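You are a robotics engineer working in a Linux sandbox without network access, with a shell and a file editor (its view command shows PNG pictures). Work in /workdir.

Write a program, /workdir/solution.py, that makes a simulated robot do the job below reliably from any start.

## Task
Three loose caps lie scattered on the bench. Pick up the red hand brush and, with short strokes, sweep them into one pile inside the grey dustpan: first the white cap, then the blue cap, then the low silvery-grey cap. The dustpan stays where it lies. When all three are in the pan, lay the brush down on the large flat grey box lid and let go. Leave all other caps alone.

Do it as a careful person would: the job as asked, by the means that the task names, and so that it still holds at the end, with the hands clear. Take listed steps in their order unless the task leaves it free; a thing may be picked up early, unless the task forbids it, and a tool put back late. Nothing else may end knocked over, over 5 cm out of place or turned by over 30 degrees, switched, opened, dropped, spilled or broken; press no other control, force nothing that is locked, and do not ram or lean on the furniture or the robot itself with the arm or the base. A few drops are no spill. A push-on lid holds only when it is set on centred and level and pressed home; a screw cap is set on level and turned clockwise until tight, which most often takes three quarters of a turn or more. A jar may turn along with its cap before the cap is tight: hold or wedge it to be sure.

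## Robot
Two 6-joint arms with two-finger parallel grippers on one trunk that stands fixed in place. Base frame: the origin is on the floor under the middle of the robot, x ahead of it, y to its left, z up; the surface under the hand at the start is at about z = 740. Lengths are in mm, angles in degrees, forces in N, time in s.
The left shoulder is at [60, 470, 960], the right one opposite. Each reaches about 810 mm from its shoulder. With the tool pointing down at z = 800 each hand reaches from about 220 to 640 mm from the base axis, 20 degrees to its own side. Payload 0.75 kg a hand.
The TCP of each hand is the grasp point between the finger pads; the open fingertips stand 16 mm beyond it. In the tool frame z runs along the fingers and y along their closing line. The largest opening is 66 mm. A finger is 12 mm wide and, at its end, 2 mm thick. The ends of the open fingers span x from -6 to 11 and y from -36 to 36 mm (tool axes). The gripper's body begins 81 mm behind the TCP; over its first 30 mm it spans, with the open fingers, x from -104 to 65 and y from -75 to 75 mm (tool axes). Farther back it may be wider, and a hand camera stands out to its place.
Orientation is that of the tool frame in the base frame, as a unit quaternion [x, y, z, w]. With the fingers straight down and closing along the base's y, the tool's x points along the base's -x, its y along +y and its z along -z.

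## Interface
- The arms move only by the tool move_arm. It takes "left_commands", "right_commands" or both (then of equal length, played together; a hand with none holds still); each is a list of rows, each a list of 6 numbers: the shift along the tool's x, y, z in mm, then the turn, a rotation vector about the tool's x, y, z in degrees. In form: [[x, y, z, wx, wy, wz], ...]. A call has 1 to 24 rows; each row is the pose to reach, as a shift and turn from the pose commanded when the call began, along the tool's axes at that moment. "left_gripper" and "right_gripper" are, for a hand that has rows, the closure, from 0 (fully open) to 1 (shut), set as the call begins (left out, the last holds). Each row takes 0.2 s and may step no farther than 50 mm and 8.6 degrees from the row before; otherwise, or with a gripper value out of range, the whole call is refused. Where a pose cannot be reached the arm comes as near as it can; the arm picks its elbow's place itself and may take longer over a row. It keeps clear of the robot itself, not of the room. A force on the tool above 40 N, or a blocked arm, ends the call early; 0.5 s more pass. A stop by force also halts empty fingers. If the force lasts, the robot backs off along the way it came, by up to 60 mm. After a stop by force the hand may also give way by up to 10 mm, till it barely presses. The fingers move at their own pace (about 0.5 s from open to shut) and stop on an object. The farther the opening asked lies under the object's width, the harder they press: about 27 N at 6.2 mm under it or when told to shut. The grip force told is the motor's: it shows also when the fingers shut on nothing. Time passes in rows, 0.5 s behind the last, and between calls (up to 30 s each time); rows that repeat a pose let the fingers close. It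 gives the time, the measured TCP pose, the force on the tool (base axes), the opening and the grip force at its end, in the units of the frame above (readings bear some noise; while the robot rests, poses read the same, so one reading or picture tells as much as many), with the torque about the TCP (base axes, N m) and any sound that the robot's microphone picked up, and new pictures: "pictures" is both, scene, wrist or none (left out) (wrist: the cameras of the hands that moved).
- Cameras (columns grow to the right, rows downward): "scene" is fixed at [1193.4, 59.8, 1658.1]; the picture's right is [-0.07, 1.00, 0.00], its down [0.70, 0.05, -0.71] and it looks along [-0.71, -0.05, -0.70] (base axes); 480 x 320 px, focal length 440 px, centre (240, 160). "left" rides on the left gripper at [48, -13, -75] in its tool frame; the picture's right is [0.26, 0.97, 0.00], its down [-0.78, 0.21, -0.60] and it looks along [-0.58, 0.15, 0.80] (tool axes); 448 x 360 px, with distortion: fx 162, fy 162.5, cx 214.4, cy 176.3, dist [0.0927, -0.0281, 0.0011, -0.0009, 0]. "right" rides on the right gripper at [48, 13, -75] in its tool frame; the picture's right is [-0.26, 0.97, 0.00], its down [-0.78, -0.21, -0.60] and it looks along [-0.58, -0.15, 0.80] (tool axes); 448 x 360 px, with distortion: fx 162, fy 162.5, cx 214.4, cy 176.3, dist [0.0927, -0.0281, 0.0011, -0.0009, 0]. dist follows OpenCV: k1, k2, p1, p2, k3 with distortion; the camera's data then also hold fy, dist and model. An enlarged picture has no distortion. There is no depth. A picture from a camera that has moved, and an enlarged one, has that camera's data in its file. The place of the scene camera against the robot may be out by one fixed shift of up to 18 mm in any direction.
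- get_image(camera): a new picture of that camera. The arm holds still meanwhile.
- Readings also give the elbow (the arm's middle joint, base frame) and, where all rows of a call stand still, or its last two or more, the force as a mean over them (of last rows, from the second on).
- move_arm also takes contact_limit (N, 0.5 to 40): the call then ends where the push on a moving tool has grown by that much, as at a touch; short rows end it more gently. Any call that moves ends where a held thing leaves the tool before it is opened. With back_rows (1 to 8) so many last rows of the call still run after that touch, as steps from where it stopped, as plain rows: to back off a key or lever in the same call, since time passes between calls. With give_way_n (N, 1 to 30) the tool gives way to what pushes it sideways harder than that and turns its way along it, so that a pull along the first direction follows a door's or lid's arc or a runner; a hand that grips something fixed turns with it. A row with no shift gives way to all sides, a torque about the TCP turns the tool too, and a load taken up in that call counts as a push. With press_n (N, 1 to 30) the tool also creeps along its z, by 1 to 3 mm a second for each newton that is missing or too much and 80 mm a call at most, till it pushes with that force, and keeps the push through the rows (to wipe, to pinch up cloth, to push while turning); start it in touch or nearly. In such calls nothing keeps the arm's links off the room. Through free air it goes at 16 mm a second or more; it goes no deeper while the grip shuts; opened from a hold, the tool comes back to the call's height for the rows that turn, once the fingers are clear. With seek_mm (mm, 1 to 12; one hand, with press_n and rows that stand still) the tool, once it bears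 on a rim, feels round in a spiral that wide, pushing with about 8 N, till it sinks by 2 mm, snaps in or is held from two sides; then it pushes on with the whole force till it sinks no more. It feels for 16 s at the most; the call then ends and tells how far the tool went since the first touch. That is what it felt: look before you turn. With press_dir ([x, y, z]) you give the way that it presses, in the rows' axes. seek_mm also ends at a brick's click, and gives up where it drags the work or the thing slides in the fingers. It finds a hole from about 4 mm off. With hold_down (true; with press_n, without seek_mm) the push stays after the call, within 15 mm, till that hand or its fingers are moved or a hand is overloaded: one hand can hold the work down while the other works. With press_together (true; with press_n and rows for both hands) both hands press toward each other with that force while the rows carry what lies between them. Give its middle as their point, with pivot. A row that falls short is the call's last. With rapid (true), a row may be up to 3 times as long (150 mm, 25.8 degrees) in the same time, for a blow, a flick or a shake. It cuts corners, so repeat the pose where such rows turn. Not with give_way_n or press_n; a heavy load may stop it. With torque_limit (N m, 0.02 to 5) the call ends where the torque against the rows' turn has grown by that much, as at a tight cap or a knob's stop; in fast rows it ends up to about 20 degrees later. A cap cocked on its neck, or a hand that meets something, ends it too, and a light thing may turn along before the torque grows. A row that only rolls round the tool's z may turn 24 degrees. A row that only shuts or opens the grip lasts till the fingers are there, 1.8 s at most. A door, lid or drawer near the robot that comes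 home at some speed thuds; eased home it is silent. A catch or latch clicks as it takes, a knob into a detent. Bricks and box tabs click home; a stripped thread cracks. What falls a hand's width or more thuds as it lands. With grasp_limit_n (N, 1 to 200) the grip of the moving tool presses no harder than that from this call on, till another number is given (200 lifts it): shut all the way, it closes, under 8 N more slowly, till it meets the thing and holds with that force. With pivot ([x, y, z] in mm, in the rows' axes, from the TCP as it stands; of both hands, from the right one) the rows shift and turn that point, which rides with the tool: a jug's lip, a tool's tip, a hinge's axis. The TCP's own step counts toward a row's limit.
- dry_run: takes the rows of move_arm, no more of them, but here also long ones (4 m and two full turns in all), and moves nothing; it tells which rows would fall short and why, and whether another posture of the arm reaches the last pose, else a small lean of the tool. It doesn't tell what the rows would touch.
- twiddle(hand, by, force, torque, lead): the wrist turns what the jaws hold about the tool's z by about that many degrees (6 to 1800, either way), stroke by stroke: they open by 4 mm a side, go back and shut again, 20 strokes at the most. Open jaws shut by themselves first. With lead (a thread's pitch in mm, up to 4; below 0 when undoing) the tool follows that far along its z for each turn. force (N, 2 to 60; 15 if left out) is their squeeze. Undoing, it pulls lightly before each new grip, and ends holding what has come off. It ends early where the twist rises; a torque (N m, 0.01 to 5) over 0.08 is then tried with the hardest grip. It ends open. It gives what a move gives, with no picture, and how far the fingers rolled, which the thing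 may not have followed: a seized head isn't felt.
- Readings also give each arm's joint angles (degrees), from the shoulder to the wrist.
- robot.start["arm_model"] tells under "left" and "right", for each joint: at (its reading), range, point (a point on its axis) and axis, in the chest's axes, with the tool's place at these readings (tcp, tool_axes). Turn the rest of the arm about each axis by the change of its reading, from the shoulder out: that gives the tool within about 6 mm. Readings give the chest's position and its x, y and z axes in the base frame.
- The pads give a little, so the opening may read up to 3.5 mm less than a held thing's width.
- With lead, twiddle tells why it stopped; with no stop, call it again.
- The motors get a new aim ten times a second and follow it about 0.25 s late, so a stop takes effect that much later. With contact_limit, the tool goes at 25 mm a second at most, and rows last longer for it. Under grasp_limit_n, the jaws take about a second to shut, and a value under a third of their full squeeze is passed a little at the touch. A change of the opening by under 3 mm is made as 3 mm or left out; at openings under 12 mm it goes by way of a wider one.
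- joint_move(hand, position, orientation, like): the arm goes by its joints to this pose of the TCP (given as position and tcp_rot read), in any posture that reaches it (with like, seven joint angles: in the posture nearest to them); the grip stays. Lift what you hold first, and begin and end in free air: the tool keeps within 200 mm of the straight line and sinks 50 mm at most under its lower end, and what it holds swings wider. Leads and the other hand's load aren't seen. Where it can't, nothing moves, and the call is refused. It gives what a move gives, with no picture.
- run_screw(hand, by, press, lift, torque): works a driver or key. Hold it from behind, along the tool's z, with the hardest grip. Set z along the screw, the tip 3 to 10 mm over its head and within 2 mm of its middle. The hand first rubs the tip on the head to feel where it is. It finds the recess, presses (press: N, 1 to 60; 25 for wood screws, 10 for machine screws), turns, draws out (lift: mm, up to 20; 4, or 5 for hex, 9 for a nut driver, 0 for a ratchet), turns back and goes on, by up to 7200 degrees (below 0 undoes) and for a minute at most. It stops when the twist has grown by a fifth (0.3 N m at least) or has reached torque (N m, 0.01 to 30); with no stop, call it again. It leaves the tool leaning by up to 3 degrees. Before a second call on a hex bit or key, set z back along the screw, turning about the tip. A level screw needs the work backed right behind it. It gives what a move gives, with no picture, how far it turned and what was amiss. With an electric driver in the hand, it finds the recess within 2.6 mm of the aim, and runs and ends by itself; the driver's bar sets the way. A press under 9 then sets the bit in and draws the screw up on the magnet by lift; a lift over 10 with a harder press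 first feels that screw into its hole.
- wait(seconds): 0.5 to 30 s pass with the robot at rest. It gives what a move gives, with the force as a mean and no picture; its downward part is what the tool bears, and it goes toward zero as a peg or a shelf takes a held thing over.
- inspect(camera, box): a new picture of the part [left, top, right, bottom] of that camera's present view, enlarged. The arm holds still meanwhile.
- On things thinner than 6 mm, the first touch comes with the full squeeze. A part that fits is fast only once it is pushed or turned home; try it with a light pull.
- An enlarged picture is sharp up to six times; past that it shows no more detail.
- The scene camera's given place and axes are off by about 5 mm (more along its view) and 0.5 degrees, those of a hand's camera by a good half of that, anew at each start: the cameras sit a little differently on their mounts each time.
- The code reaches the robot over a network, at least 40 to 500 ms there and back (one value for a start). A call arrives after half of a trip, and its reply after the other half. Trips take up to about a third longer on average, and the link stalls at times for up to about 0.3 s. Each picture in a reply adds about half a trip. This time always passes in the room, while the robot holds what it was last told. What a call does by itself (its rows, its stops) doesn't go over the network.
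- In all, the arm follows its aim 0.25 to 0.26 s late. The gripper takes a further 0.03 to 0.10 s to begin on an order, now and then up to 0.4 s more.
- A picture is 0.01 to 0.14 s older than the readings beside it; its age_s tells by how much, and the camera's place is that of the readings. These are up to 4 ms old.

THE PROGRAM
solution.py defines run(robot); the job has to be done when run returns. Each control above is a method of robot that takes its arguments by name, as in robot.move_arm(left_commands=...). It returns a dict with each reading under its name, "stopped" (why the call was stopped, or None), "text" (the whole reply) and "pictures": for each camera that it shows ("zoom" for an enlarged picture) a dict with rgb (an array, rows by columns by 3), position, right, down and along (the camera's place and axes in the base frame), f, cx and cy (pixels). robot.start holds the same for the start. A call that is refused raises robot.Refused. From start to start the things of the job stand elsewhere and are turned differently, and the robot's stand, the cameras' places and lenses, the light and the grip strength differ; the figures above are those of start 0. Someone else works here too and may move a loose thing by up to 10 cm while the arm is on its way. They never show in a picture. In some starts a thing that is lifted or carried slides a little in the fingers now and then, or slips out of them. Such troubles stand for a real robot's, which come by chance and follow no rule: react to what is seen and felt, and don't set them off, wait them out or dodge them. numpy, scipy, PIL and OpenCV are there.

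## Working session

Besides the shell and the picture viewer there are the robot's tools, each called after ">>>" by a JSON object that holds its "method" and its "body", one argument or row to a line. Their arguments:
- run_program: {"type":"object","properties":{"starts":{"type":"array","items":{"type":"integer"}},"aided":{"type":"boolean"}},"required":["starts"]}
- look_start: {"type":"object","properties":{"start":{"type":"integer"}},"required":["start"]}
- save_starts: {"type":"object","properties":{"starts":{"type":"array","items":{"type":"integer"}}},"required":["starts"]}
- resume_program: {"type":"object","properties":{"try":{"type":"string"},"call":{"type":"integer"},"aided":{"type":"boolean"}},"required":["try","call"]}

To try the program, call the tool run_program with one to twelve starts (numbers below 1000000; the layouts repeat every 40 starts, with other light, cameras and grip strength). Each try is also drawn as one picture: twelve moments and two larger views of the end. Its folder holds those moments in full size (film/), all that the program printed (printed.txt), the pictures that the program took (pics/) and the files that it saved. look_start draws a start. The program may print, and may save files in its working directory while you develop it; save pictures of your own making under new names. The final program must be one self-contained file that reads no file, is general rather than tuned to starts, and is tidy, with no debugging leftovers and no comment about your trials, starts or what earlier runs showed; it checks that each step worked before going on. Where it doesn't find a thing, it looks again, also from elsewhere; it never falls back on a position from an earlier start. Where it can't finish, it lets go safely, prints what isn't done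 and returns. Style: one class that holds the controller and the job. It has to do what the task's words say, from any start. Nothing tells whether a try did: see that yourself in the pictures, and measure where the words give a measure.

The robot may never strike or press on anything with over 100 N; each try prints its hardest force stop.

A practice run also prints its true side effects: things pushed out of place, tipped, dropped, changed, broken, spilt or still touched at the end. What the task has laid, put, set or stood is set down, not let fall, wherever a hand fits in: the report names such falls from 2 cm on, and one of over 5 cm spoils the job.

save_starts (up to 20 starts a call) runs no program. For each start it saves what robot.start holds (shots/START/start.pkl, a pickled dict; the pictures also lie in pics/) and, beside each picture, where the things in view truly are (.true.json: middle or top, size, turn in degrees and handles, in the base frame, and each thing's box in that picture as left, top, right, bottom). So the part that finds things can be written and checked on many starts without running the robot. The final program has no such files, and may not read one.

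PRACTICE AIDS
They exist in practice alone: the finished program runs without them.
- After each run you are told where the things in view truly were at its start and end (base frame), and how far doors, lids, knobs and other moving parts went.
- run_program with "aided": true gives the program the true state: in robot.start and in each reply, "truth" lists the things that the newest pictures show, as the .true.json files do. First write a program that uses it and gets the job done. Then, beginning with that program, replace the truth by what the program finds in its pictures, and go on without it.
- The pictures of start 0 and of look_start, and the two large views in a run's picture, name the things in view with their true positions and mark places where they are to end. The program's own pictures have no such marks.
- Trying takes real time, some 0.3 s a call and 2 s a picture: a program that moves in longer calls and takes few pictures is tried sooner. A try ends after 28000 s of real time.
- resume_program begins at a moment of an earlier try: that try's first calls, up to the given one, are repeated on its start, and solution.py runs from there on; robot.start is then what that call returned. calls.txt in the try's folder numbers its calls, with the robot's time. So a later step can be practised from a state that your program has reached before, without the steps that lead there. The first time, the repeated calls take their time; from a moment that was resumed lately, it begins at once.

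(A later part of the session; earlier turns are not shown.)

```bash
cd /workdir; cat src/e_plan.py; sed -n 310,370p src/a_head.py
```

```text
    # ---------------------------------------------------------------- planning

    def terrain(self, without=()):
        """The heights of the things on the bench, cell by cell, and the room round them at each level."""
        height = np.zeros(CELLS, np.uint8)

        def paint(image, pose, x0, x1, y0, y1, value):
            corners = apply(pose, [(x0, y0, 0), (x1, y0, 0), (x1, y1, 0), (x0, y1, 0)])[:, :2]
            cv2.fillConvexPoly(image, np.rint((corners - CORNER)[:, ::-1] / CELL * 16).astype(np.int32), value, shift=4)

        pan, caps = self.pose_of("pan"), np.zeros(CELLS, np.uint8)
        paint(height, self.pose_of("lid"), -LID_HALF[0], LID_HALF[0], -LID_HALF[1], LID_HALF[1], int(LID_HEIGHT))
        for depth, side in product(range(0, 170, 7), (1, -1)):
            paint(height, pan, depth, PAN_DEPTH, 119.5 * side, 121.5 * side, int(8 + 0.27 * depth))
        paint(height, pan, PAN_DEPTH - 3, PAN_DEPTH, -PAN_HALF, PAN_HALF, 51)
        paint(height, pan, PAN_DEPTH, PAN_LENGTH, -12, 12, 64)
        for name in CAPS.keys() - set(without):
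            middle = np.rint((self.spot_of(name)[:2] - CORNER)[::-1] / CELL).astype(int).tolist()
            for image in [height] + [caps] * (name in self.swept):
                cv2.circle(image, middle, int(CAP_RADIUS / CELL), 26 if image is height else 1, -1)

        def room(blocked):
            return CELL * (np.minimum(cv2.distanceTransform(np.uint8(~blocked), cv2.DIST_L2, 5).ravel(), 400) - 0.5)

        floor = np.zeros(CELLS, np.uint8)
        paint(floor, pan, 0, PAN_DEPTH, -PAN_HALF, PAN_HALF, 1)
        return Record(height=height.ravel(), room=np.array([room(height > level) for level in LEVELS]),
                      outside=room((height > 0) | (floor > 0)), inside=room((height > 0) & (caps == 0)))

    def edge_room(self, points):
        """How far points lie within the bench's edges."""
        at = local(self.pose_of("bench"), points)
        return np.minimum(np.minimum(at[..., 0], BENCH_DEPTH - at[..., 0]), -at[..., 1])

    def brush_room(self, land, spots, direction, height, hand="left"):
        """For each hold and each place of the cap: how much room the brush has; negative out of reach."""
        grip, cells = GRIP[hand], cells_at(spots)
        body = body_points(grip, WIDTH[hand])
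        x, y = spots[:, :2].T.astype(np.float32)
        far = self.spot_of("bench")[0] + BENCH_DEPTH + 20
        rooms = []
        for hold in HOLDS:
            brush = brush_at_cap(direction, hold, height)
            points, pose = apply(brush, body[:, :3]), brush @ grip
            levels, high = level_at(points[:, 2]), points[:, 2] > BENCH + 25
            room = np.minimum(x + np.float32((points[:, 0] - body[:, 3])[high].min() - PLATFORM_X - 4),
                              np.float32(far - points[:, 0].max()) - x)
            for level, offset, radius in zip(levels.tolist(), cell_offsets(points).tolist(), body[:, 3].tolist()):
                if level < len(LEVELS) - 1:
                    np.minimum(room, land.room[level].take(cells + offset, mode="clip") - radius, out=room)
            (wx, wy, wz), (zx, zy, zz) = wrist(hand, pose).tolist(), pose[:3, 2].tolist()
            radius = np.maximum(np.hypot(x + wx, y + wy), 1)
            ex, ey = (x + wx) / radius, (y + wy) / radius
            slant = np.minimum(np.hypot(radius, wz) / 604, 1)
            droop = np.arccos(slant) - np.arctan2(wz, radius)
            bend = -(ex * zx + ey * zy) * np.sin(droop) - zz * np.cos(droop)
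            room = np.minimum(room, 2 * np.minimum(float(np.sqrt(REACH ** 2 - wz ** 2)) - radius,
                                                   x + float(platform_gap(pose[:3, 3] - 55 * pose[:3, 2]))))
            outward = ex * float(np.cos(direction)) + ey * float(np.sin(direction)) > -0.3
            by_elbow = outward * np.minimum(0.5 * (ELBOW_REACH + 4 - np.hypot(radius, wz)), 8)
            room = np.minimum(room, np.maximum(100 * (MOST_LOAD - shoulder_load(hand, pose, grip, x, y)), by_elbow))
            hx, hy = brush[:2, 0].tolist()
            easy = (bend > 0.22) & (radius > LEAST_RADIUS + 5) & (ex * hx + ey * hy > -0.85)
            rooms.append(np.where(easy & (hand == "left" or hold[3] == 0), room + self.slack, -1))
        return np.array(rooms)

    def cap_room(self, land, spots, turn):
        """How much room a cap has at these places when it moves at this angle to the way into the pan."""
        deep = local(self.pose_of("pan"), spots)[..., 0] > PAN_LIP + 20
        room = np.where(deep | (abs(turn) < 50 * DEG), land.inside[cells_at(spots)], land.outside[cells_at(spots)])
        room = np.minimum(room - CAP_RADIUS, self.edge_room(spots) - 8)
        for name in self.swept:
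            room = np.where(norm(spots - self.spot_of(name)) < 2 * CAP_RADIUS - 14, -1, room)
        return room

    @staticmethod
    def price(brush_room, cap_room, start, end, turn):
        """The price of strokes from start to end (in the pan's frame), for each hold."""
        side, along, pitch, roll = HOLDS.T[..., None]
        length = norm(end - start)
        mouth = (abs(end[:, 1]) < PAN_HALF) & (end[:, 0] < PAN_DEPTH) & (abs(turn) < 50 * DEG)
        mounts = mouth & (start[:, 0] < OVER_LIP) & (end[:, 0] > -38)
        mounting = np.where(end[:, 0] < -12, np.inf, 1 + (start[:, 0] < -55) + 6 * turn ** 2)
        awkward = 0.9 * roll ** 2 + 0.15 * (along < 50) + 0.35 * (along > 100) + 1.2 * (pitch - 3 * DEG)
        awkward += 0.7 * (pitch == 5.5 * DEG) + (along == DIPPED) * (4 + abs(side) * np.where(pitch < 20 * DEG, 3, 0.7))
        unfit = 14 * roll ** 2 + 1.5 * (along < 50) + 8 * (pitch - 3 * DEG) + 1e3 * (along == DIPPED)
        travel = 1 + length / 200 + 0.4 * (length / 140) ** 2 + crowding(cap_room) + np.where(mounts, mounting, 0)
        return np.float32(awkward) + crowding(brush_room) + np.float32(unfit) * mounts + np.float32(travel)

    def pile_price(self, spots):
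        """The price of leaving the next cap at these places: low where it adds well to the pile."""
        depth, side, _ = np.moveaxis(local(self.pose_of("pan"), spots), -1, 0)
        inside = (depth > PAN_LIP + CAP_RADIUS) & (depth < PAN_DEPTH - CAP_RADIUS) & (abs(side) < PAN_HALF - CAP_RADIUS)
        if not self.swept:
            return np.where(inside, (depth - 145) ** 2 / 350 + side ** 2 / 700, np.inf)
        apart = np.array([np.maximum(0, norm(spots - self.spot_of(name)) - 2 * CAP_RADIUS) for name in self.swept])
        price = apart.min(0) ** 2 / 90 + apart.max(0) ** 2 / 300 + np.maximum(0, 90 - depth) ** 2 / 120
        if len(self.swept) == 1:
            price += np.maximum(0, 125 - depth) ** 2 / 900
        return np.where(inside, price, np.inf)

    def chart(self, name, land):
        """The price of the cheapest way to the pile from every place, on a 10 mm grid in the pan's frame."""
        pan = self.pose_of("pan")
        nodes = grid((-950, -950), (951, 951), 10, 0)
        world = apply(pan, nodes) * [1, 1, 0] + [0, 0, BENCH]
        used = (self.cap_room(land, world, 0) > 0) & (world[..., 1] > -300) & (norm(world - shoulder("left")) < 960)
        rows, columns = np.nonzero(used)
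        number = np.full(used.shape, len(rows))
        number[used] = np.arange(len(rows))
        nodes, spots, costs, targets = nodes[used], world[used], [], []
        steps = [(a, b) for a, b in product(range(-4, 5), repeat=2) if sorted((abs(a), abs(b))) in
                 ([0, 1], [1, 4], [1, 2], [1, 1])]
        for a, b in steps:
            turn, step = np.arctan2(b, a), 10 * np.array([a, b, 0])
            direction = self.state[SLOT["pan"]][3] + turn
            brush = np.pad(self.brush_room(land, spots, direction, CAPS[name]), ((0, 0), (0, 1)))
            cap = np.append(self.cap_room(land, spots, turn), 0)
            run_up = self.brush_room(land, spots - RUN_UP * way(direction), direction, CAPS[name])
            run = np.minimum(brush[:, :-1], run_up)
            run[DRAGS], path = brush[DRAGS, :-1], np.inf
            for count in range(1, int((LONGEST + 5) / norm(step)) + 1):
                target = number[np.clip(rows + count * a, 0, 190), np.clip(columns + count * b, 0, 190)]
                run, path = np.minimum(run, brush[:, target]), np.minimum(path, cap[target])
                if count * norm(step) > 19:
                    costs.append(self.price(run, path, nodes, nodes + count * step, turn).min(0))
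                    targets.append(target)
        costs, targets = np.array(costs), np.array(targets)
        values = np.full(used.shape, 1e3, np.float32)
        values[used] = np.minimum(self.pile_price(spots), 1e3)
        for _ in range(60):
            risky = values + 0.1 * np.minimum(cv2.dilate(values, np.ones((3, 3))) - values, 20)
            better = np.minimum(values[used], (costs + np.append(risky[used], np.inf)[targets]).min(0))
            if (values[used] - better).max() < 1e-3:
                break
            values[used] = better
        return Record(name=name, values=risky, pan=pan, things=self.landmarks(name))

    def landmarks(self, name):
        others = [self.spot_of(other) for other in (*CAPS, "lid") if other != name]
        return np.vstack([others, apply(self.pose_of("pan"), [(0, 120, 0), (0, -120, 0), (PAN_LENGTH, 0, 0)])])

    def next_stroke(self, name):
        """The best next stroke for a cap, or None if none is of use."""
        hand, land, cap, pan = self.holder, self.terrain([name]), self.spot_of(name), self.pose_of("pan")
        if not self.route or self.route.name != name or norm(self.route.things - self.landmarks(name)).max() > 10:
            self.route = self.chart(name, land)
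        lengths = np.arange(0, LONGEST + 1, 5)
        start, options = np.repeat(local(pan, cap)[None], len(lengths), 0), []
        for turn in np.arange(-23, 25) * 7.5 * DEG:
            direction = self.state[SLOT["pan"]][3] + turn
            ends = cap + lengths[:, None] * way(direction)
            gap = (-CAP_RADIUS - start[0, 0]) / max(np.cos(turn), 0.1)
            inward = abs(turn) < 50 * DEG and start[0, 0] < OVER_LIP
            flicks = inward and gap < LIP_GAP + 10 and abs(start[0, 1]) < PAN_HALF
            run_ups = np.array([max(RUN_UP, -FLICK_FROM - gap) if flicks else RUN_UP, RUN_UP])
            spots = np.vstack([cap - run_ups[:, None] * way(direction), ends])
            room = self.brush_room(land, spots, direction, CAPS[name], hand)
            room[DRAGS, :2] = room[DRAGS, 2:3]
            run = np.minimum.accumulate(room[:, 1:], 1)[:, 1:]
            path = self.cap_room(land, ends, turn)
            path = np.minimum.accumulate(np.where((lengths < 20) & (path > path[0] - 0.5), np.maximum(path, 12), path))
            after = np.minimum(self.value_at(ends), self.pile_price(ends))
            if hand == "right":
                after = np.minimum(after, 200) + np.maximum(0, from_shoulder("left", ends) - EASY_SWEEP + 30) / 5
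            price = self.price(run, path, start, local(pan, ends), turn) + after + 1.5 * flicks * (room[:, :1] < 8)
            price += self.doubts[:, None]
            price[:, lengths < 15] = np.inf
            for h, k in zip(*np.unravel_index(np.argsort(price, None)[:4], price.shape)):
                options.append(Record(price=price[h, k], direction=direction, hold=HOLDS[h], length=lengths[k], gap=gap,
                                      run_up=0 if DRAGS[h] else run_ups[int(room[h, 0] < 8)], start=cap, drags=DRAGS[h],
                                      mounts=inward and gap < lengths[k] and self.in_pan(ends[k], OVER_LIP)))
        for stroke in sorted(options, key=lambda option: option.price):
            if stroke.price >= min(self.pile_price(cap) - 0.5, 500):
                break
            ends = [self.stroke_pose(name, stroke, at) for at in (-stroke.run_up, stroke.length)]
            if all(reachable(hand, tipped(pose, slack), self.grip, np.inf) for pose in ends for slack in (0, 3 * DEG)):
                return stroke
        return None

    def learn(self, stroke, cap):
        """Make the place that a stroke began at as dear as it proved to be, and doubt a hold that missed the cap."""
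        nodes = apply(self.route.pan, grid((-950, -950), (951, 951), 10, 0))
        near = norm((nodes - stroke.start)[..., :2]) < 11
        if self.holder == "left":
            self.route.values[near] = np.maximum(self.route.values[near], stroke.price)
        missed = norm(cap - stroke.start) < min(0.4 * stroke.length, 12) and not stroke.mounts
        missed |= stroke.mounts and stroke.gap < LIP_GAP + 10 and not self.in_pan(cap, OVER_LIP)
        alike = (HOLDS[:, 2:] == stroke.hold[2:]).sum(1) + (HOLDS[:, 1] == stroke.hold[1])
        self.doubts = self.doubts + alike ** 2 / 6 if missed else self.doubts / 2

    def value_at(self, spots):
        """The chart's price at these places; a dead end next door counts as dear, not as endless."""
        at = local(self.route.pan, spots)[:, 1::-1] / 10 + 95
        corners = np.floor(at).astype(int)[:, None] + np.array(list(product((0, 1), repeat=2)))
        values = self.route.values[corners[..., 1].clip(0, 190), corners[..., 0].clip(0, 190)]
        weights = np.prod(1 - abs(at[:, None] - corners), -1)
        return (np.minimum(values, values.min(1, keepdims=True) + 25) * weights).sum(1)

    def in_pan(self, spot, least):
        depth, side, _ = local(self.pose_of("pan"), spot)
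        return bool(least < depth < PAN_DEPTH and abs(side) < PAN_HALF)

    def free_spot(self, grips, near, margin=20):
        """A pose in which the brush stands clear on the bench and can be held by each (hand, grip).

        Its bristles keep the margin from the bench's edges.
        """
        land, options = self.terrain(), []
        spots = grid((260, -260), (700, 560), 20, BENCH).reshape(-1, 3)
        body = np.vstack([body_points(grip, 66) for _, grip in grips])
        for heading in np.arange(0, 360, 15) * DEG:
            points = spots[:, None] + body[:, :3] @ rot_z(heading).T
            levels = level_at(points[0, :, 2])
            room = np.where(levels == 0, land.outside[cells_at(points)], land.room[levels, cells_at(points)])
            room = (np.minimum(room, points[..., 0] - PLATFORM_X) - body[:, 3]).min(1)
            edge = self.edge_room(points[:, levels == 0]).min(1)
            room = np.minimum(room, edge - margin)
            price = 2 * crowding(room - 10) + np.maximum(0, 70 - room) / 30 + np.maximum(0, 100 - edge) / 25
            price += np.maximum(0, PLATFORM_X + 165 - points[:, levels == 0, 0].min(1)) / 50  # room to topple
            price += norm(spots - near[:3, 3]) / 250 + abs(wrap(heading - np.arctan2(near[1, 0], near[0, 0]))) / 2
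            options += [(p, frame(spot, rot_z(heading))) for p, spot in zip(price, spots) if np.isfinite(p)]
        for _, pose in sorted(options, key=lambda option: option[0]):
            if all(reachable(hand, shifted(pose @ held, 12 * way(a * DEG)), grip) for hand, grip in grips
                   for held in (grip, eased(hand, grip)) for a in range(0, 360, 90)):
                return pose
        return None
               for p, q in zip(coarse, coarse[1:]))
    count = max(1, int(np.ceil(6 * pace)))
    return [at(t) for t in np.arange(1, count + 1) / count]


# The tool's pose in the brush's frame as each hand sweeps: the left holds the handle, the right the head.
GRIP = {"left": tool([GRIP_ALONG, 0, GRIP_HEIGHT], 0, GRIP_TILT), "right": tool([20, 0, 54], 0, 28 * DEG)}
# Grips on the head by which the right hand can carry the brush, the plainest first.
HEAD_GRIPS = [tool([along, 0, 54], turn * DEG, tilt * DEG, roll * DEG) for tilt, along, roll, turn in
              sorted(product((0, 15, -15, 30, -30), (30, 48, 12), (0, 10, -10), (0, 180)),
                     key=lambda o: abs(o[0] - 5) / 15 + abs(o[1] - 30) / 12 + abs(o[2]) / 4 + o[3] / 900)]


def pinch(along, z, facing, tilt, roll=0.0):
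    """The tool's pose when its fingertips hold the handle here; facing -1 puts the camera on the head's side."""
    axes = rot_x(roll) @ tool([0, 0, 0], np.pi * (facing < 0), facing * tilt)[:3, :3]
    return frame([along, 0, z] - 7 * axes[:, 2], axes)


def rolling(along, side, facing, tilt):
    """Tool poses, over the footprint of a brush on this side, that roll it onto its back.

    The hand takes the square handle over its corners, so that it leans first one way, then the other.
    """
    return [shifted(pinch(along, 22, facing, tilt, side * (a - 135 * DEG)), [0, side * 17 * np.cos(a), 0])
            for a in np.linspace(94, 162, 15) * DEG]


def eased(hand, grip):
    """The grip as the fingers shut or open: the left hand tips forward, to keep its camera off the handle."""
    return tipped(grip, 7 * DEG * (hand == "left"))


def body_points(grip, opening):
    """Upright discs (x, y, lowest z, radius), in the brush's frame, that cover the brush and the hand."""
    brush = [(x, 0, z, r) for x in (-8, 20, 48, 75, 100, 124) for z, r in ((0, 16), (50, 19))]
    brush += [(x, 0, 52, 12) for x in (-45, -75, -105, -132)] + [(131, 0, 64, 15)]
    hand = [(0, opening / 2 + 8, 16, 8), (58, 25, -72, 14), (30, 72, -81, 10)]
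    return np.array(brush + [(*apply(grip, (x, side * y, z)), r) for x, y, z, r in hand for side in (1, -1)])


def brush_at_cap(direction, hold, height):
    """The brush's pose as it pushes a cap of this height that lies on the bench at x = y = 0."""
    side, along, pitch, roll = hold
    heading = direction - side * np.pi / 2
    behind, z = CAP_RADIUS + 12 + height * np.tan(max(0, -roll)), 12 * abs(np.sin(roll))
    if along == DIPPED:
        behind, z = 0, max(1, height - 5 - 37 * np.tan(pitch))
    tip = (TUFT_TIP - along) * way(heading) - behind * way(direction) + [0, 0, BENCH + z]
    return frame(tip, rot_z(heading) @ rot_x(side * roll) @ rot_y(pitch)) @ frame([-TUFT_TIP, 0, 0])


def cell_offsets(vectors):
    return np.rint(vectors[..., :2] / CELL).astype(int) @ [CELLS[1], 1]


def cells_at(points):
    return cell_offsets(np.clip(points[..., :2] - CORNER, 0, CELL * (np.array(CELLS) - 1)))


def level_at(z):
```

```bash
cd /workdir; cat src/c_see.py | head -5; cat src/d_look.py; cat dev/dbg.py; cat dev/tputr.py
```

```text
    # ---------------------------------------------------------------- the map

    def known(self, name):
        return name in self.found

    def see_cap(self, name, ring):
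        """Update a cap from a ring that was taken for it."""
        view, height = ring.view, CAPS[name] + 1
        rim = ring.rims[CAPS[name]]
        value = np.array([*rim[:2], BENCH, 0, 0, 0])
        if not self.known(name) or norm(rim[:2] - self.spot_of(name)[:2]) > 9:
            self.guess(name, value)
        start = self.state.copy()
        start[SLOT[name]] = value
        pixel = ring.pixels[CAPS[name]]
        state, cov, _, _ = self.solve(view, name, np.array([(0, 0, height)] * 2), pixel, np.eye(2), 1.2, start)
        self.accept(name, state, cov)

    def track_caps(self, view, middle, lost):
        """Update the caps that a view shows round a place, and give their names; a lost cap may be anywhere."""
        rings = self.rings(view, middle[:2] - 170, middle[:2] + 170)

        def merit(name, ring):
            if ring is None:
                return 0.0
            if (ring.blue > 0.35) != (name == "blue"):
                return -np.inf
            spread = 8 + min(12, np.sqrt(self.cov[SLOT[name], SLOT[name]][0, 0]))
            looks = {"white": 8 * min(0, ring.light - 0.05), "grey": -4 * max(0, ring.light - 0.1), "blue": 2}[name]
            strayed = np.log1p((norm((ring.spot - self.spot_of(name))[:2]) / spread) ** 2)
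            return 16 * (ring.score - 0.36) + looks - (min(strayed, 2.2) if name == lost else strayed)

        best = max(permutations(rings + [None] * len(CAPS), len(CAPS)), key=lambda pick: sum(map(merit, CAPS, pick)))
        seen = [(name, ring) for name, ring in zip(CAPS, best) if ring]
        for name, ring in seen:
            self.see_cap(name, ring)
        return [name for name, _ in seen]

    def search_caps(self, views):
        """Find the caps anywhere in these views and tell them apart by their colour."""
        groups = []
        rings = [ring for view in views for ring in self.rings(view, np.array([150, -350]), np.array([820, 560]))]
        for ring in sorted(rings, key=lambda ring: -ring.score):
            near = [group for group in groups if norm((group[0].spot - ring.spot)[:2]) < 32]
            if near:
                near[0].append(ring)
            elif ring.score > 0.52:
                groups.append([ring])
        groups.sort(key=lambda group: -sum(ring.score - 0.4 for ring in group))
        blue = [group for group in groups if group[0].blue > 0.35]
        pale = [group for group in groups if group[0].blue <= 0.35][:2]
        pale.sort(key=lambda group: -min(ring.light for ring in group))
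        if not blue or len(pale) < 2:
            return False
        white, grey = (min(ring.light for ring in group) for group in pale)
        if white < grey + 0.08:
            return False
        for name, group in zip(CAPS, (pale[0], blue[0], pale[1])):
            for ring in group:
                self.see_cap(name, ring)
        return True

    # ---------------------------------------------------------------- looking

    def survey(self):
        """Find everything, from more and more places till all is found."""
        views = []
        for stations in SURVEY:
            for station in stations:
                targets = {hand: tool(at, heading * DEG, tilt * DEG)
                           for hand, (at, heading, tilt) in zip(SIDE, (station[:3], station[3:]))}
                self.move({hand: self.flight(hand, target) for hand, target in targets.items()}, pictures=True)
                views += [self.view_of(hand) for hand in SIDE]
            left, right = views[0::2], views[1::2]
            if not self.known("pan"):
                self.search(left[-len(stations):], "pan", (520, 300), (300, 320), ALL_ROUND)
            if not self.known("bench"):
                self.search(left, "bench", (210, 500), (80, 220), np.arange(-3, 4) * 2 * DEG)
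            if not self.known("lid"):
                self.search(right, "lid", (560, -300), (220, 300), np.arange(0, 180, 3) * DEG)
                for view, name in product(views, ("lid", "bench")):
                    if self.known(name) and (view.hand == "left") == (name == "lid"):
                        self.track(view, name)
            if not self.known("brush"):
                self.search_brush(right, (360, -280), (240, 340))
            if self.known("bench") and not self.known("white"):
                self.search_caps(views)
            missing = [name for name in (*EDGES, *CAPS) if not self.known(name)]
            if not missing:
                return
        raise RuntimeError("not found: " + ", ".join(missing))

    def viewpoint(self, hand, wanted, welcome, tried):
        """A pose from which the hand's camera sees the wanted points, and if it can the welcome ones."""
        holding, lens, land = self.holder == hand, self.lens[hand], self.terrain(CAPS)
        if holding:
            tilts, heights, aims = (40, 26), (0, 60), ((-0.62, -0.66), (-0.85, -0.58), (-0.5, -0.5), (-0.9, -0.8))
        else:
            tilts, heights, aims = (0, 18, 36), (110, 190), ((0.1, -0.55), (0.5, -0.5), (-0.2, -0.7), (0.05, -0.3))
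        points, middle = np.vstack([wanted, welcome]), wanted.mean(0)
        now, options = inverse(hand, self.pose(hand)), []
        for heading, tilt, height in product(np.arange(0, 360, 15) * DEG, tilts, heights):
            upright = tool(shoulder(hand) * [1, 1, 0] + [250, 0, 0], heading, tilt * DEG)
            upright = raised(upright, self.aloft(hand, upright)[2, 3] + height)
            for x, y in aims:
                camera = upright @ lens.mount
                ray = camera[:3, :3] @ [x * SIDE[hand], y, 1]
                pose = shifted(upright, middle - camera[:3, 3] - ray * (middle[2] - camera[2, 3]) / ray[2])
                if not reachable(hand, pose, self.grip if holding else None):
                    continue
                camera = pose @ lens.mount
                eye = camera[:3, 3]
                seen = sample(lens.free[holding], project(lens, camera, points)[None])[0] > 0
                sight = points + (eye - points) * (np.linspace(3, 50, 30)[:, None, None] / (eye[2] - points[:, 2:]))
                seen &= (land.height[cells_at(sight)] < sight[..., 2] - BENCH).all(0)
                score = 10 * seen[:len(wanted)].mean() + 2.5 * seen[len(wanted):].sum() / max(len(welcome), 1)
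                score -= 0.8 * abs(inverse(hand, pose) - now).max() + norm(eye - middle) / 250
                options.append((score - sum(4 * np.exp(-(norm(eye - other) / 110) ** 2) for other in tried), pose))
        return max(options, key=lambda option: option[0])[1] if options else None

    def look(self, hand, wanted, welcome=np.zeros((0, 3)), tried=None):
        """Take a picture of some points, and update the pan, the lid and the bench from it."""
        if self.holder == "left" and self.seat()[1] > MOST_SLIDE:
            self.put_aside()
        pose = self.viewpoint(hand, wanted, welcome, tried or [])
        if pose is None:
            return None
        self.fly(hand, pose, pictures=True)
        view = self.view_of(hand)
        if tried is not None:
            tried.append((pose @ view.lens.mount)[:3, 3])
        self.loosen(hand, WOBBLE_SPREAD / 2)
        self.loosen("pan", [1.5, 1.5, 0, 0.3 * DEG, 0, 0])
        view.seen = {name: self.track(view, name) for name in ("pan", "bench", "lid")}
        self.pan_age = {True: 0, None: self.pan_age + 1, False: np.inf}[view.seen["pan"]]
        self.note_seat(view)
        return view

    def note_seat(self, view):
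        """Measure how the brush sits in the left hand, by where its head ends and how wide its handle shows."""
        if not self.holder == view.hand == "left":
            return
        lens, camera, middle = view.lens, GRIP["left"] @ view.lens.mount, np.array([GRIP_ALONG, 0, HANDLE_HEIGHT])
        slopes = np.arange(24, -40, -0.25) * DEG
        ends = middle + [[rot_y(slope) @ [HEAD_ARM, side, -0.5] for slope in slopes] for side in range(-12, 13, 4)]
        cast = np.median((view.colour - view.grey[..., None])[(view.free > 0) & (view.red < 0.1)], 0)
        red, green, blue = np.moveaxis(sample(view.colour, project(lens, camera, ends)) - cast, -1, 0)
        pink = np.median(red - green - 0.2 * np.maximum(0, green - blue), 0)
        slope = slopes[np.clip(pink - 0.12, -0.1, 0.03).cumsum().argmax()]
        pixels = grid((170, 1), (440, 170), 3, 0)[..., :2].reshape(-1, 2)
        rays = cv2.undistortPoints(((pixels - lens.centre) / lens.focal)[:, None], np.eye(3), np.array(lens.dist))[:, 0]
        rays = np.column_stack([rays, np.ones(len(rays))]) @ camera[:3, :3].T
        votes = np.where(sample(view.red, pixels[None])[0] > 0.25, 1, -0.6)

        def agreement(seat):
            axis, offset = rot_y(slope - seat[0] / HEAD_ARM)[:, 0], middle + [0, seat[1], -seat[0]] - camera[:3, 3]
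            across = np.cross(axis, rays)
            ahead = np.cross(across, axis) @ offset > 0
            return (ahead & (abs(across @ offset) < HANDLE_RADIUS * norm(across))) @ votes

        slide, _ = max(product(range(-12, 27), (-3, -1.5, 0, 1.5, 3)), key=agreement)
        self.seats.append((slope, slide + 3.5))  # the handle's corners make it look that much nearer

    def seat(self):
        """The pitch of the brush in the left hand and how far it has slid down; in doubt, its tip is taken as low."""
        slope, slide = np.maximum(np.median(self.seats[-3:], 0), self.seats[-1])
        return slope - slide / HEAD_ARM, slide

    def lip_points(self):
        return apply(self.pose_of("pan"), list(product((0, PAN_LIP), np.linspace(-118, 118, 7), [8])))

    def find_pan(self, hand):
        views, tried = [], []
        for _ in range(4):
            view = self.look(hand, self.lip_points(), tried=tried)
            if view is None:
                break
            views.append(view)
            if view.seen["pan"]:
                return
        if not views or not self.search(views, "pan", self.spot_of("pan")[:2], (160, 160), ALL_ROUND):
            raise RuntimeError("the dustpan isn't to be seen")
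        self.pan_age = 0

    def find_cap(self, name):
        """Look at a cap: where it should be, then round that place, then all over the bench."""
        last, tried = self.spot_of(name), []
        spots = [last, last] + [last + 100 * way(a * DEG) for a in range(0, 360, 72)]
        spots += sorted(grid((270, -150), (760, 560), 160, BENCH).reshape(-1, 3), key=lambda spot: norm(spot - last))
        ring = np.array([r * way(a * DEG) + [0, 0, z] for r, z in ((29, 10), (48, 26)) for a in range(0, 360, 45)])
        for count in range(len(spots)):
            spot = spots[count]
            near = norm(spot - self.spot_of("pan")) < 260
            view = self.look("left", spot + ring, self.lip_points()[:None if near else 0], tried)
            if view is not None and name in self.track_caps(view, spot, name if count else None):
                if not count or norm(self.spot_of(name) - spot) < 40:
                    return
                spots.insert(count + 1, self.spot_of(name))
        raise RuntimeError(f"the {name} cap isn't to be seen")

    def brush_points(self):
        return apply(self.pose_of("brush"), list(product(np.linspace(-160, 160, 9), (-30, 30), [HANDLE_HEIGHT])))

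    def over_lid(self, points):
        return (abs(local(self.pose_of("lid"), points)[..., :2]) < LID_HALF).all(-1)

    def find_brush(self):
        """Look at the brush from two places or more, with the nearer hand, and find out how it lies."""
        last, views, tried = self.spot_of("brush"), [], []
        points, z = self.brush_points(), BENCH + LID_HEIGHT * self.over_lid(apply(self.pose_of("brush"), BRUSH_MIDDLE))
        for shift in [np.zeros(3)] * 3 + [170 * way(a * DEG) for a in range(0, 360, 60)]:
            view = self.look("left" if (last + shift)[1] > -30 else "right", points + shift, tried=tried)
            views += [view] if view is not None else []
            if len(views) > 1 and self.search_brush(views[-3:], (last + shift)[:2], (170, 170), z):
                return
        self.found.discard("brush")
        self.survey()

    def check_brush(self, hand):
        """Whether the hand sees the brush, its butt too, from close by where the map has it; the map is refined."""
        before, tried = self.spot_of("brush"), []
        self.loosen("brush", [4, 4, 1, 1 * DEG, 0, 0])
        for _ in range(3):
            view = self.look(hand, self.brush_points(), tried=tried)
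            if view is None or not self.track(view, "brush") or norm(self.spot_of("brush") - before) > 25:
                return False
            if (self.snap(view, "brush", self.state, 2)[0][:, 0] < -128).sum() > 2:
                break
        return True


# ---- debugging footer
import pickle, time, traceback
np.set_printoptions(precision=1, suppress=True, linewidth=220)
LOG = open("log.txt", "w")


def log(*a):
    print(*a, file=LOG, flush=True)


class Tape:
    def __init__(s, robot):
        s.robot, s.start, s.Refused, s.n, s.pics = robot, robot.start, robot.Refused, 0, 0
        s.file = open("tape.pkl", "wb"); pickle.dump(("start", {}, dict(robot.start)), s.file)
        s.truth = []
        s.note(robot.start)

    def note(s, r):
        if r.get("truth"): s.truth = r["truth"]

    def __getattr__(s, name):
        def call(**k):
            r = getattr(s.robot, name)(**k); s.n += 1
            pickle.dump((name, k, dict(r, state=s.me.state.copy(), holder=s.me.holder)), s.file); s.file.flush(); s.note(r)
            if r.get("stopped"): log("   STOPPED", s.n, r["stopped"][:50])
            return r
        return call


def true_of(truth, name, near):
    kinds = {"white": "ribbed cap", "blue": "ribbed cap", "grey": "short-shot cap", "pan": "dustpan", "lid": "packing box lid", "brush": "hand brush"}
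    c = [t for t in truth if t["name"] == kinds.get(name)]
    if not c: return None
    t = min(c, key=lambda t: norm(np.array(t.get("centre", t.get("top")))[:2] - near[:2]))
    p, a = np.array(t.get("centre", t.get("top")), float), t.get("yaw", 0) * DEG
    if name == "pan": p, a = p + 171.5 * way(a), a + np.pi
    return p, a


def err(self, name):
    v = self.state[SLOT[name]]; t = true_of(self.robot.truth, name, v)
    o = f"{name}{v[:2].round().astype(int)}"
    if name not in CAPS: o += f"/{wrap(v[3]) / DEG:.0f}"
    if name == "brush": o += f"/r{v[5] / DEG:.0f}/z{v[2] - BENCH:.0f}"
    if t is not None:
        o += f" e{(v[:2] - t[0][:2]).round().astype(int)}"
        if name not in CAPS: o += f"/{wrap((v[3] - t[1]) * (2 if name == 'lid' else 1)) / DEG / (2 if name == 'lid' else 1):.1f}"
    return o


def traced(name, after=None):
    inner = getattr(Sweeper, name)

    def outer(self, *a, **k):
        try:
            r = inner(self, *a, **k)
        except Exception as e:
            log(f"[{self.robot.n} {self.reply['time_s']:.0f}s] {name} raised {str(e)[:40]}"); raise
        log(f"[{self.robot.n} {self.reply['time_s']:.0f}s] {name}", after(self, r, *a, **k) if after else "")
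        return r
    setattr(Sweeper, name, outer)


def stroke_text(self, st, name):
    at = local(self.pose_of("pan"), self.spot_of(name))[:2]
    if st is None: return f"{name} at {at} stays"
    return (f"{name} at {at} dir {wrap(st.direction) / DEG:.0f} turn {wrap(st.direction - self.state[SLOT['pan']][3]) / DEG:.0f} L {st.length} hold {(st.hold / [1, 1, DEG, DEG]).round()}"
            f" {'MOUNT gap %.0f' % st.gap if st.mounts else ''} price {st.price:.1f}")


def seat_text(self):
    return f"{self.seat()[0] / DEG:.0f}/{self.seat()[1]:.0f}" if self.seats else ""


def cap_text(self, r, name):
    e = getattr(self, "expected", {}).pop(name, None); o = ""
    if e is not None:
        d = rot_z(-e[1]) @ (self.spot_of(name) - e[0]); o = f" OFF along {d[0]:.0f} side {d[1]:.0f}"
    return err(self, name) + " " + err(self, "pan") + f" age {self.pan_age} seat {seat_text(self)} w {self.opening('left'):.1f}" + o


def swept_text(self, r, name, st):
    self.expected = {name: (self.spot_of(name), st.direction)}
    return ""


traced("survey", lambda self, r: "\n   " + "\n   ".join(err(self, n) for n in (*EDGES, *CAPS)) + f"\n   offs {self.state[:12] / DEG}")
traced("take", lambda self, r, hand, *a: f"{hand} w {self.opening(hand):.1f} seat {seat_text(self)}")
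traced("settle", lambda self, r: seat_text(self))
traced("put", lambda self, r, pose: err(self, "brush"))
traced("check_brush", lambda self, r, hand: f"{hand} {r} " + err(self, "brush"))
traced("search_brush", lambda self, r, *a: f"{r} " + err(self, "brush"))
traced("find_brush", lambda self, r: err(self, "brush"))
traced("find_pan", lambda self, r, hand: err(self, "pan"))
traced("find_lid", lambda self, r: err(self, "lid"))
traced("find_cap", cap_text)
traced("next_stroke", stroke_text)
traced("sweep_stroke", swept_text)
traced("look", lambda self, r, hand, *a, **k: f"{hand} {r.seen if r else None}")
traced("track_caps", lambda self, r, *a: r)


_print = print
def print(*a, **k):
    _print(*([str(x)[:70] for x in a] if "file" not in k and a[0] == "trying again:" else a), **k)


def run(robot):
    t = time.time(); s = Sweeper(Tape(robot)); s.robot.me = s
    try:
        s.work()
    except Exception:
        log(traceback.format_exc()); print("CRASH", traceback.format_exc().splitlines()[-3:])
    print(f"calls {s.robot.n} swept {len(s.swept)} laid {s.laid} wall {time.time() - t:.0f}")


# ---- debugging footer
import pickle, time, traceback
np.set_printoptions(precision=1, suppress=True, linewidth=220)
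LOG = open("log.txt", "w")


def log(*a):
    print(*a, file=LOG, flush=True)


class Tape:
    def __init__(s, robot):
        s.robot, s.start, s.Refused, s.n, s.pics = robot, robot.start, robot.Refused, 0, 0
        s.file = open("tape.pkl", "wb"); pickle.dump(("start", {}, dict(robot.start)), s.file)
        s.truth = []
        s.note(robot.start)

    def note(s, r):
        if r.get("truth"): s.truth = r["truth"]

    def __getattr__(s, name):
        def call(**k):
            r = getattr(s.robot, name)(**k); s.n += 1
            pickle.dump((name, k, dict(r, state=s.me.state.copy(), holder=s.me.holder)), s.file); s.file.flush(); s.note(r)
            if r.get("stopped"): log("   STOPPED", s.n, r["stopped"][:50])
            return r
        return call


def true_of(truth, name, near):
    kinds = {"white": "ribbed cap", "blue": "ribbed cap", "grey": "short-shot cap", "pan": "dustpan", "lid": "packing box lid", "brush": "hand brush"}
    c = [t for t in truth if t["name"] == kinds.get(name)]
    if not c: return None
    t = min(c, key=lambda t: norm(np.array(t.get("centre", t.get("top")))[:2] - near[:2]))
    p, a = np.array(t.get("centre", t.get("top")), float), t.get("yaw", 0) * DEG
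    if name == "pan": p, a = p + 171.5 * way(a), a + np.pi
    return p, a


def err(self, name):
    v = self.state[SLOT[name]]; t = true_of(self.robot.truth, name, v)
    o = f"{name}{v[:2].round().astype(int)}"
    if name not in CAPS: o += f"/{wrap(v[3]) / DEG:.0f}"
    if name == "brush": o += f"/r{v[5] / DEG:.0f}/z{v[2] - BENCH:.0f}"
    if t is not None:
        o += f" e{(v[:2] - t[0][:2]).round().astype(int)}"
        if name not in CAPS: o += f"/{wrap((v[3] - t[1]) * (2 if name == 'lid' else 1)) / DEG / (2 if name == 'lid' else 1):.1f}"
    return o


def traced(name, after=None):
    inner = getattr(Sweeper, name)

    def outer(self, *a, **k):
        try:
            r = inner(self, *a, **k)
        except Exception as e:
            log(f"[{self.robot.n} {self.reply['time_s']:.0f}s] {name} raised {str(e)[:40]}"); raise
        log(f"[{self.robot.n} {self.reply['time_s']:.0f}s] {name}", after(self, r, *a, **k) if after else "")
        return r
    setattr(Sweeper, name, outer)


def stroke_text(self, st, name):
    at = local(self.pose_of("pan"), self.spot_of(name))[:2]
    if st is None: return f"{name} at {at} stays"
    return (f"{name} at {at} dir {wrap(st.direction) / DEG:.0f} turn {wrap(st.direction - self.state[SLOT['pan']][3]) / DEG:.0f} L {st.length} hold {(st.hold / [1, 1, DEG, DEG]).round()}"
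            f" {'MOUNT gap %.0f' % st.gap if st.mounts else ''} price {st.price:.1f}")


def seat_text(self):
    return f"{self.seat()[0] / DEG:.0f}/{self.seat()[1]:.0f}" if self.seats else ""


def cap_text(self, r, name):
    e = getattr(self, "expected", {}).pop(name, None); o = ""
    if e is not None:
        d = rot_z(-e[1]) @ (self.spot_of(name) - e[0]); o = f" OFF along {d[0]:.0f} side {d[1]:.0f}"
    return err(self, name) + " " + err(self, "pan") + f" age {self.pan_age} seat {seat_text(self)} w {self.opening('left'):.1f}" + o


def swept_text(self, r, name, st):
    self.expected = {name: (self.spot_of(name), st.direction)}
    return ""


traced("survey", lambda self, r: "\n   " + "\n   ".join(err(self, n) for n in (*EDGES, *CAPS)) + f"\n   offs {self.state[:12] / DEG}")
traced("take", lambda self, r, hand, *a: f"{hand} w {self.opening(hand):.1f} seat {seat_text(self)}")
traced("settle", lambda self, r: seat_text(self))
traced("put", lambda self, r, pose: err(self, "brush"))
traced("check_brush", lambda self, r, hand: f"{hand} {r} " + err(self, "brush"))
traced("search_brush", lambda self, r, *a: f"{r} " + err(self, "brush"))
traced("find_brush", lambda self, r: err(self, "brush"))
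traced("find_pan", lambda self, r, hand: err(self, "pan"))
traced("find_lid", lambda self, r: err(self, "lid"))
traced("find_cap", cap_text)
traced("next_stroke", stroke_text)
traced("sweep_stroke", swept_text)
traced("look", lambda self, r, hand, *a, **k: f"{hand} {r.seen if r else None}")
traced("track_caps", lambda self, r, *a: r)


_print = print
def print(*a, **k):
    _print(*([str(x)[:70] for x in a] if "file" not in k and a[0] == "trying again:" else a), **k)


def run(robot):
    t = time.time(); s = Sweeper(Tape(robot)); s.robot.me = s
    try:
        s.work()
    except Exception:
        log(traceback.format_exc()); print("CRASH", traceback.format_exc().splitlines()[-3:])
    print(f"calls {s.robot.n} swept {len(s.swept)} laid {s.laid} wall {time.time() - t:.0f}")


def tilt(self):
    t = [t for t in self.robot.truth if t["name"] == "hand brush"]
    return t[0]["tilt"] if t else None


traced("red_column", lambda self, r, hand: f"## {hand} {r:.0f} tilt {tilt(self)}")


def work(self):
    self.survey(); rng = np.random.default_rng(int(abs(self.reply["left_wrist_force"][0]) * 1000))
    def cycle(k):
        if not self.holder:
            self.stand_brush()
            pool = [GRIP["right"]] * 4 + HEAD_GRIPS[:14] if k % 3 else [g for g in HEAD_GRIPS if g[2, 1]][:12]
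            grips = [g for g in pool if self.can_take("right", g)]
            g = grips[rng.integers(len(grips))]
            self.take("right", g)
            err = rng.choice([0, 4, -4, 6, -6]) if k % 3 else 0
            self.grip = frame(self.grip[:3, 3], rot_x(err * DEG) @ self.grip[:3, :3])
            log(f"## grip lean {np.arcsin(g[2, 1]) / DEG:.0f} turn {g[1, 1]:.0f} tilt {np.arcsin(g[0, 2]) / DEG:.0f} along {g[0, 3]:.0f} err {err}")
        near = frame([rng.uniform(300, 480), rng.uniform(-200, 0), BENCH], rot_z(rng.uniform(-0.5, 2)))
        self.put(self.free_spot([("right", self.grip)], near))
        log("## after", tilt(self))
    for k in range(14):
        try: cycle(k)
        except InterruptedError as e: print("trying again:", e)
Sweeper.work = work
```

```bash
cd /workdir; cat runs/075_start419/log.txt | cut -c1-200 | tail -120
```

```text
[7 20s] search_brush True brush[ 303 -344]/63/r0/z-0 e[-4 -4]/-0.0
[7 20s] survey 
   brush[ 304 -344]/63/r0/z-0 e[-3 -4]/0.1
   pan[470 306]/-19 e[-2  0]/0.3
   lid[ 588 -290]/90 e[-2  0]/-0.4
   bench[194 502]/-0
   white[590 -40] e[-2 -1]
   blue[381 -21] e[-3  1]
   grey[262  96] e[-13   3]
   offs [ 0.8 -0.1 -0.1 -1.9  0.4  0.8  1.6 -0.1 -0.1 -4.4 -0.4 -2.4]
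[9 34s] look right {'pan': None, 'bench': None, 'lid': True}
[9 34s] check_brush right True brush[ 305 -342]/63/r0/z-0 e[-2 -2]/0.3
[13 42s] take right w 35.8 seat 0/0
## grip lean -10 turn 1 tilt 0 along 30 err 0
[21 56s] red_column ## right 199 tilt 3
[23 59s] red_column ## right 198 tilt 0
[24 61s] put brush[ 340 -140]/-75/r0/z0 e[-1 -4]/-0.0
## after 0
[25 65s] look right {'pan': True, 'bench': None, 'lid': True}
[25 65s] check_brush right True brush[ 341 -134]/-76/r0/z-2 e[0 2]/-1.5
[29 74s] take right w 35.6 seat 0/0
## grip lean 0 turn -1 tilt 15 along 30 err 6
[37 88s] red_column ## right 202 tilt 6
[39 91s] red_column ## right 189 tilt 0
[40 93s] put brush[ 380 -260]/90/r0/z0 e[ 6 -2]/-1.0
## after 0
[41 97s] look right {'pan': None, 'bench': None, 'lid': True}
[41 97s] check_brush right True brush[ 373 -261]/92/r0/z-1 e[-1 -3]/1.2
[45 106s] take right w 35.4 seat 0/0
## grip lean 0 turn 1 tilt 15 along 48 err 4
[54 122s] red_column ## right 196 tilt 3
[56 124s] red_column ## right 194 tilt 0
[57 126s] put brush[ 380 -160]/-90/r0/z0 e[-2  1]/0.0
## after 0
[58 130s] look right {'pan': True, 'bench': None, 'lid': True}
[58 130s] check_brush right True brush[ 383 -158]/-93/r0/z-2 e[1 3]/-2.5
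[62 139s] take right w 35.8 seat 0/0
## grip lean -10 turn -1 tilt -0 along 30 err 0
[70 150s] red_column ## right 198 tilt 5
[72 152s] red_column ## right 171 tilt 25
[75 156s] red_column ## right 141 tilt 90
[78 161s] red_column ## right 135 tilt 90
[81 165s] red_column ## right 129 tilt 90
[83 168s] put brush[ 340 -140]/-75/r0/z0 e[-24  -3]/-6.0
## after 90
[84 172s] look right {'pan': None, 'bench': None, 'lid': True}
[84 172s] check_brush right False brush[ 340 -140]/-75/r0/z0 e[-24  -3]/-6.0
[84 172s] take raised the brush isn't where it was
[85 173s] look right {'pan': None, 'bench': None, 'lid': True}
[86 175s] look right {'pan': True, 'bench': True, 'lid': True}
[86 175s] search_brush True brush[ 325 -152]/-71/r-90/z18 e[-39 -15]/-1.9
[86 175s] find_brush brush[ 325 -152]/-71/r-90/z18 e[-39 -15]/-1.9
[88 196s] look left {'pan': None, 'bench': True, 'lid': True}
[88 196s] check_brush left True brush[ 321 -150]/-72/r-90/z19 e[-43 -13]/-2.9
   STOPPED 92 stopped in row 10 (left hand): the held thing left
[94 218s] look right {'pan': True, 'bench': True, 'lid': True}
[95 220s] look right {'pan': True, 'bench': True, 'lid': True}
[95 220s] search_brush True brush[339 -46]/-50/r-90/z18 e[-33 -26]/-2.6
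[95 220s] find_brush brush[339 -46]/-50/r-90/z18 e[-33 -26]/-2.6
[99 234s] look left {'pan': True, 'bench': True, 'lid': None}
[99 234s] check_brush left False brush[338 -46]/-50/r-90/z18 e[-34 -26]/-2.6
[102 245s] look right {'pan': True, 'bench': True, 'lid': True}
[103 249s] look right {'pan': True, 'bench': True, 'lid': None}
[103 249s] search_brush True brush[341 -47]/-49/r-90/z17 e[-31 -27]/-1.9
[103 249s] find_brush brush[341 -47]/-49/r-90/z17 e[-31 -27]/-1.9
[105 259s] look left {'pan': True, 'bench': None, 'lid': None}
[105 259s] check_brush left True brush[340 -46]/-50/r-90/z19 e[-32 -26]/-2.8
[110 273s] red_column ## left 231 tilt 157
[115 280s] look left {'pan': True, 'bench': None, 'lid': True}
[116 286s] look left {'pan': None, 'bench': True, 'lid': True}
[116 286s] search_brush True brush[403   3]/-49/r180/z70 e[-1 -2]/-1.5
[116 286s] find_brush brush[403   3]/-49/r180/z70 e[-1 -2]/-1.5
[118 291s] look left {'pan': None, 'bench': True, 'lid': True}
[118 291s] check_brush left True brush[404   3]/-49/r180/z70 e[ 0 -2]/-1.9
[126 314s] red_column ## left 222 tilt 1
[131 326s] look left {'pan': True, 'bench': None, 'lid': None}
[132 327s] look left {'pan': True, 'bench': None, 'lid': None}
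[132 327s] search_brush True brush[360 272]/91/r0/z0 e[-1  1]/-0.1
[132 327s] find_brush brush[360 272]/91/r0/z0 e[-1  1]/-0.1
Traceback (most recent call last):
  File "solution.py", line 1869, in run
    s.work()
    ~~~~~~^^
  File "solution.py", line 1899, in work
    try: cycle(k)
         ~~~~~^^^
  File "solution.py", line 1890, in cycle
    g = grips[rng.integers(len(grips))]
              ~~~~~~~~~~~~^^^^^^^^^^^^
  File "numpy/random/_generator.pyx", line 677, in numpy.random._generator.Generator.integers
  File "numpy/random/_bounded_integers.pyx", line 1334, in numpy.random._bounded_integers._rand_int64
ValueError: high <= 0
```

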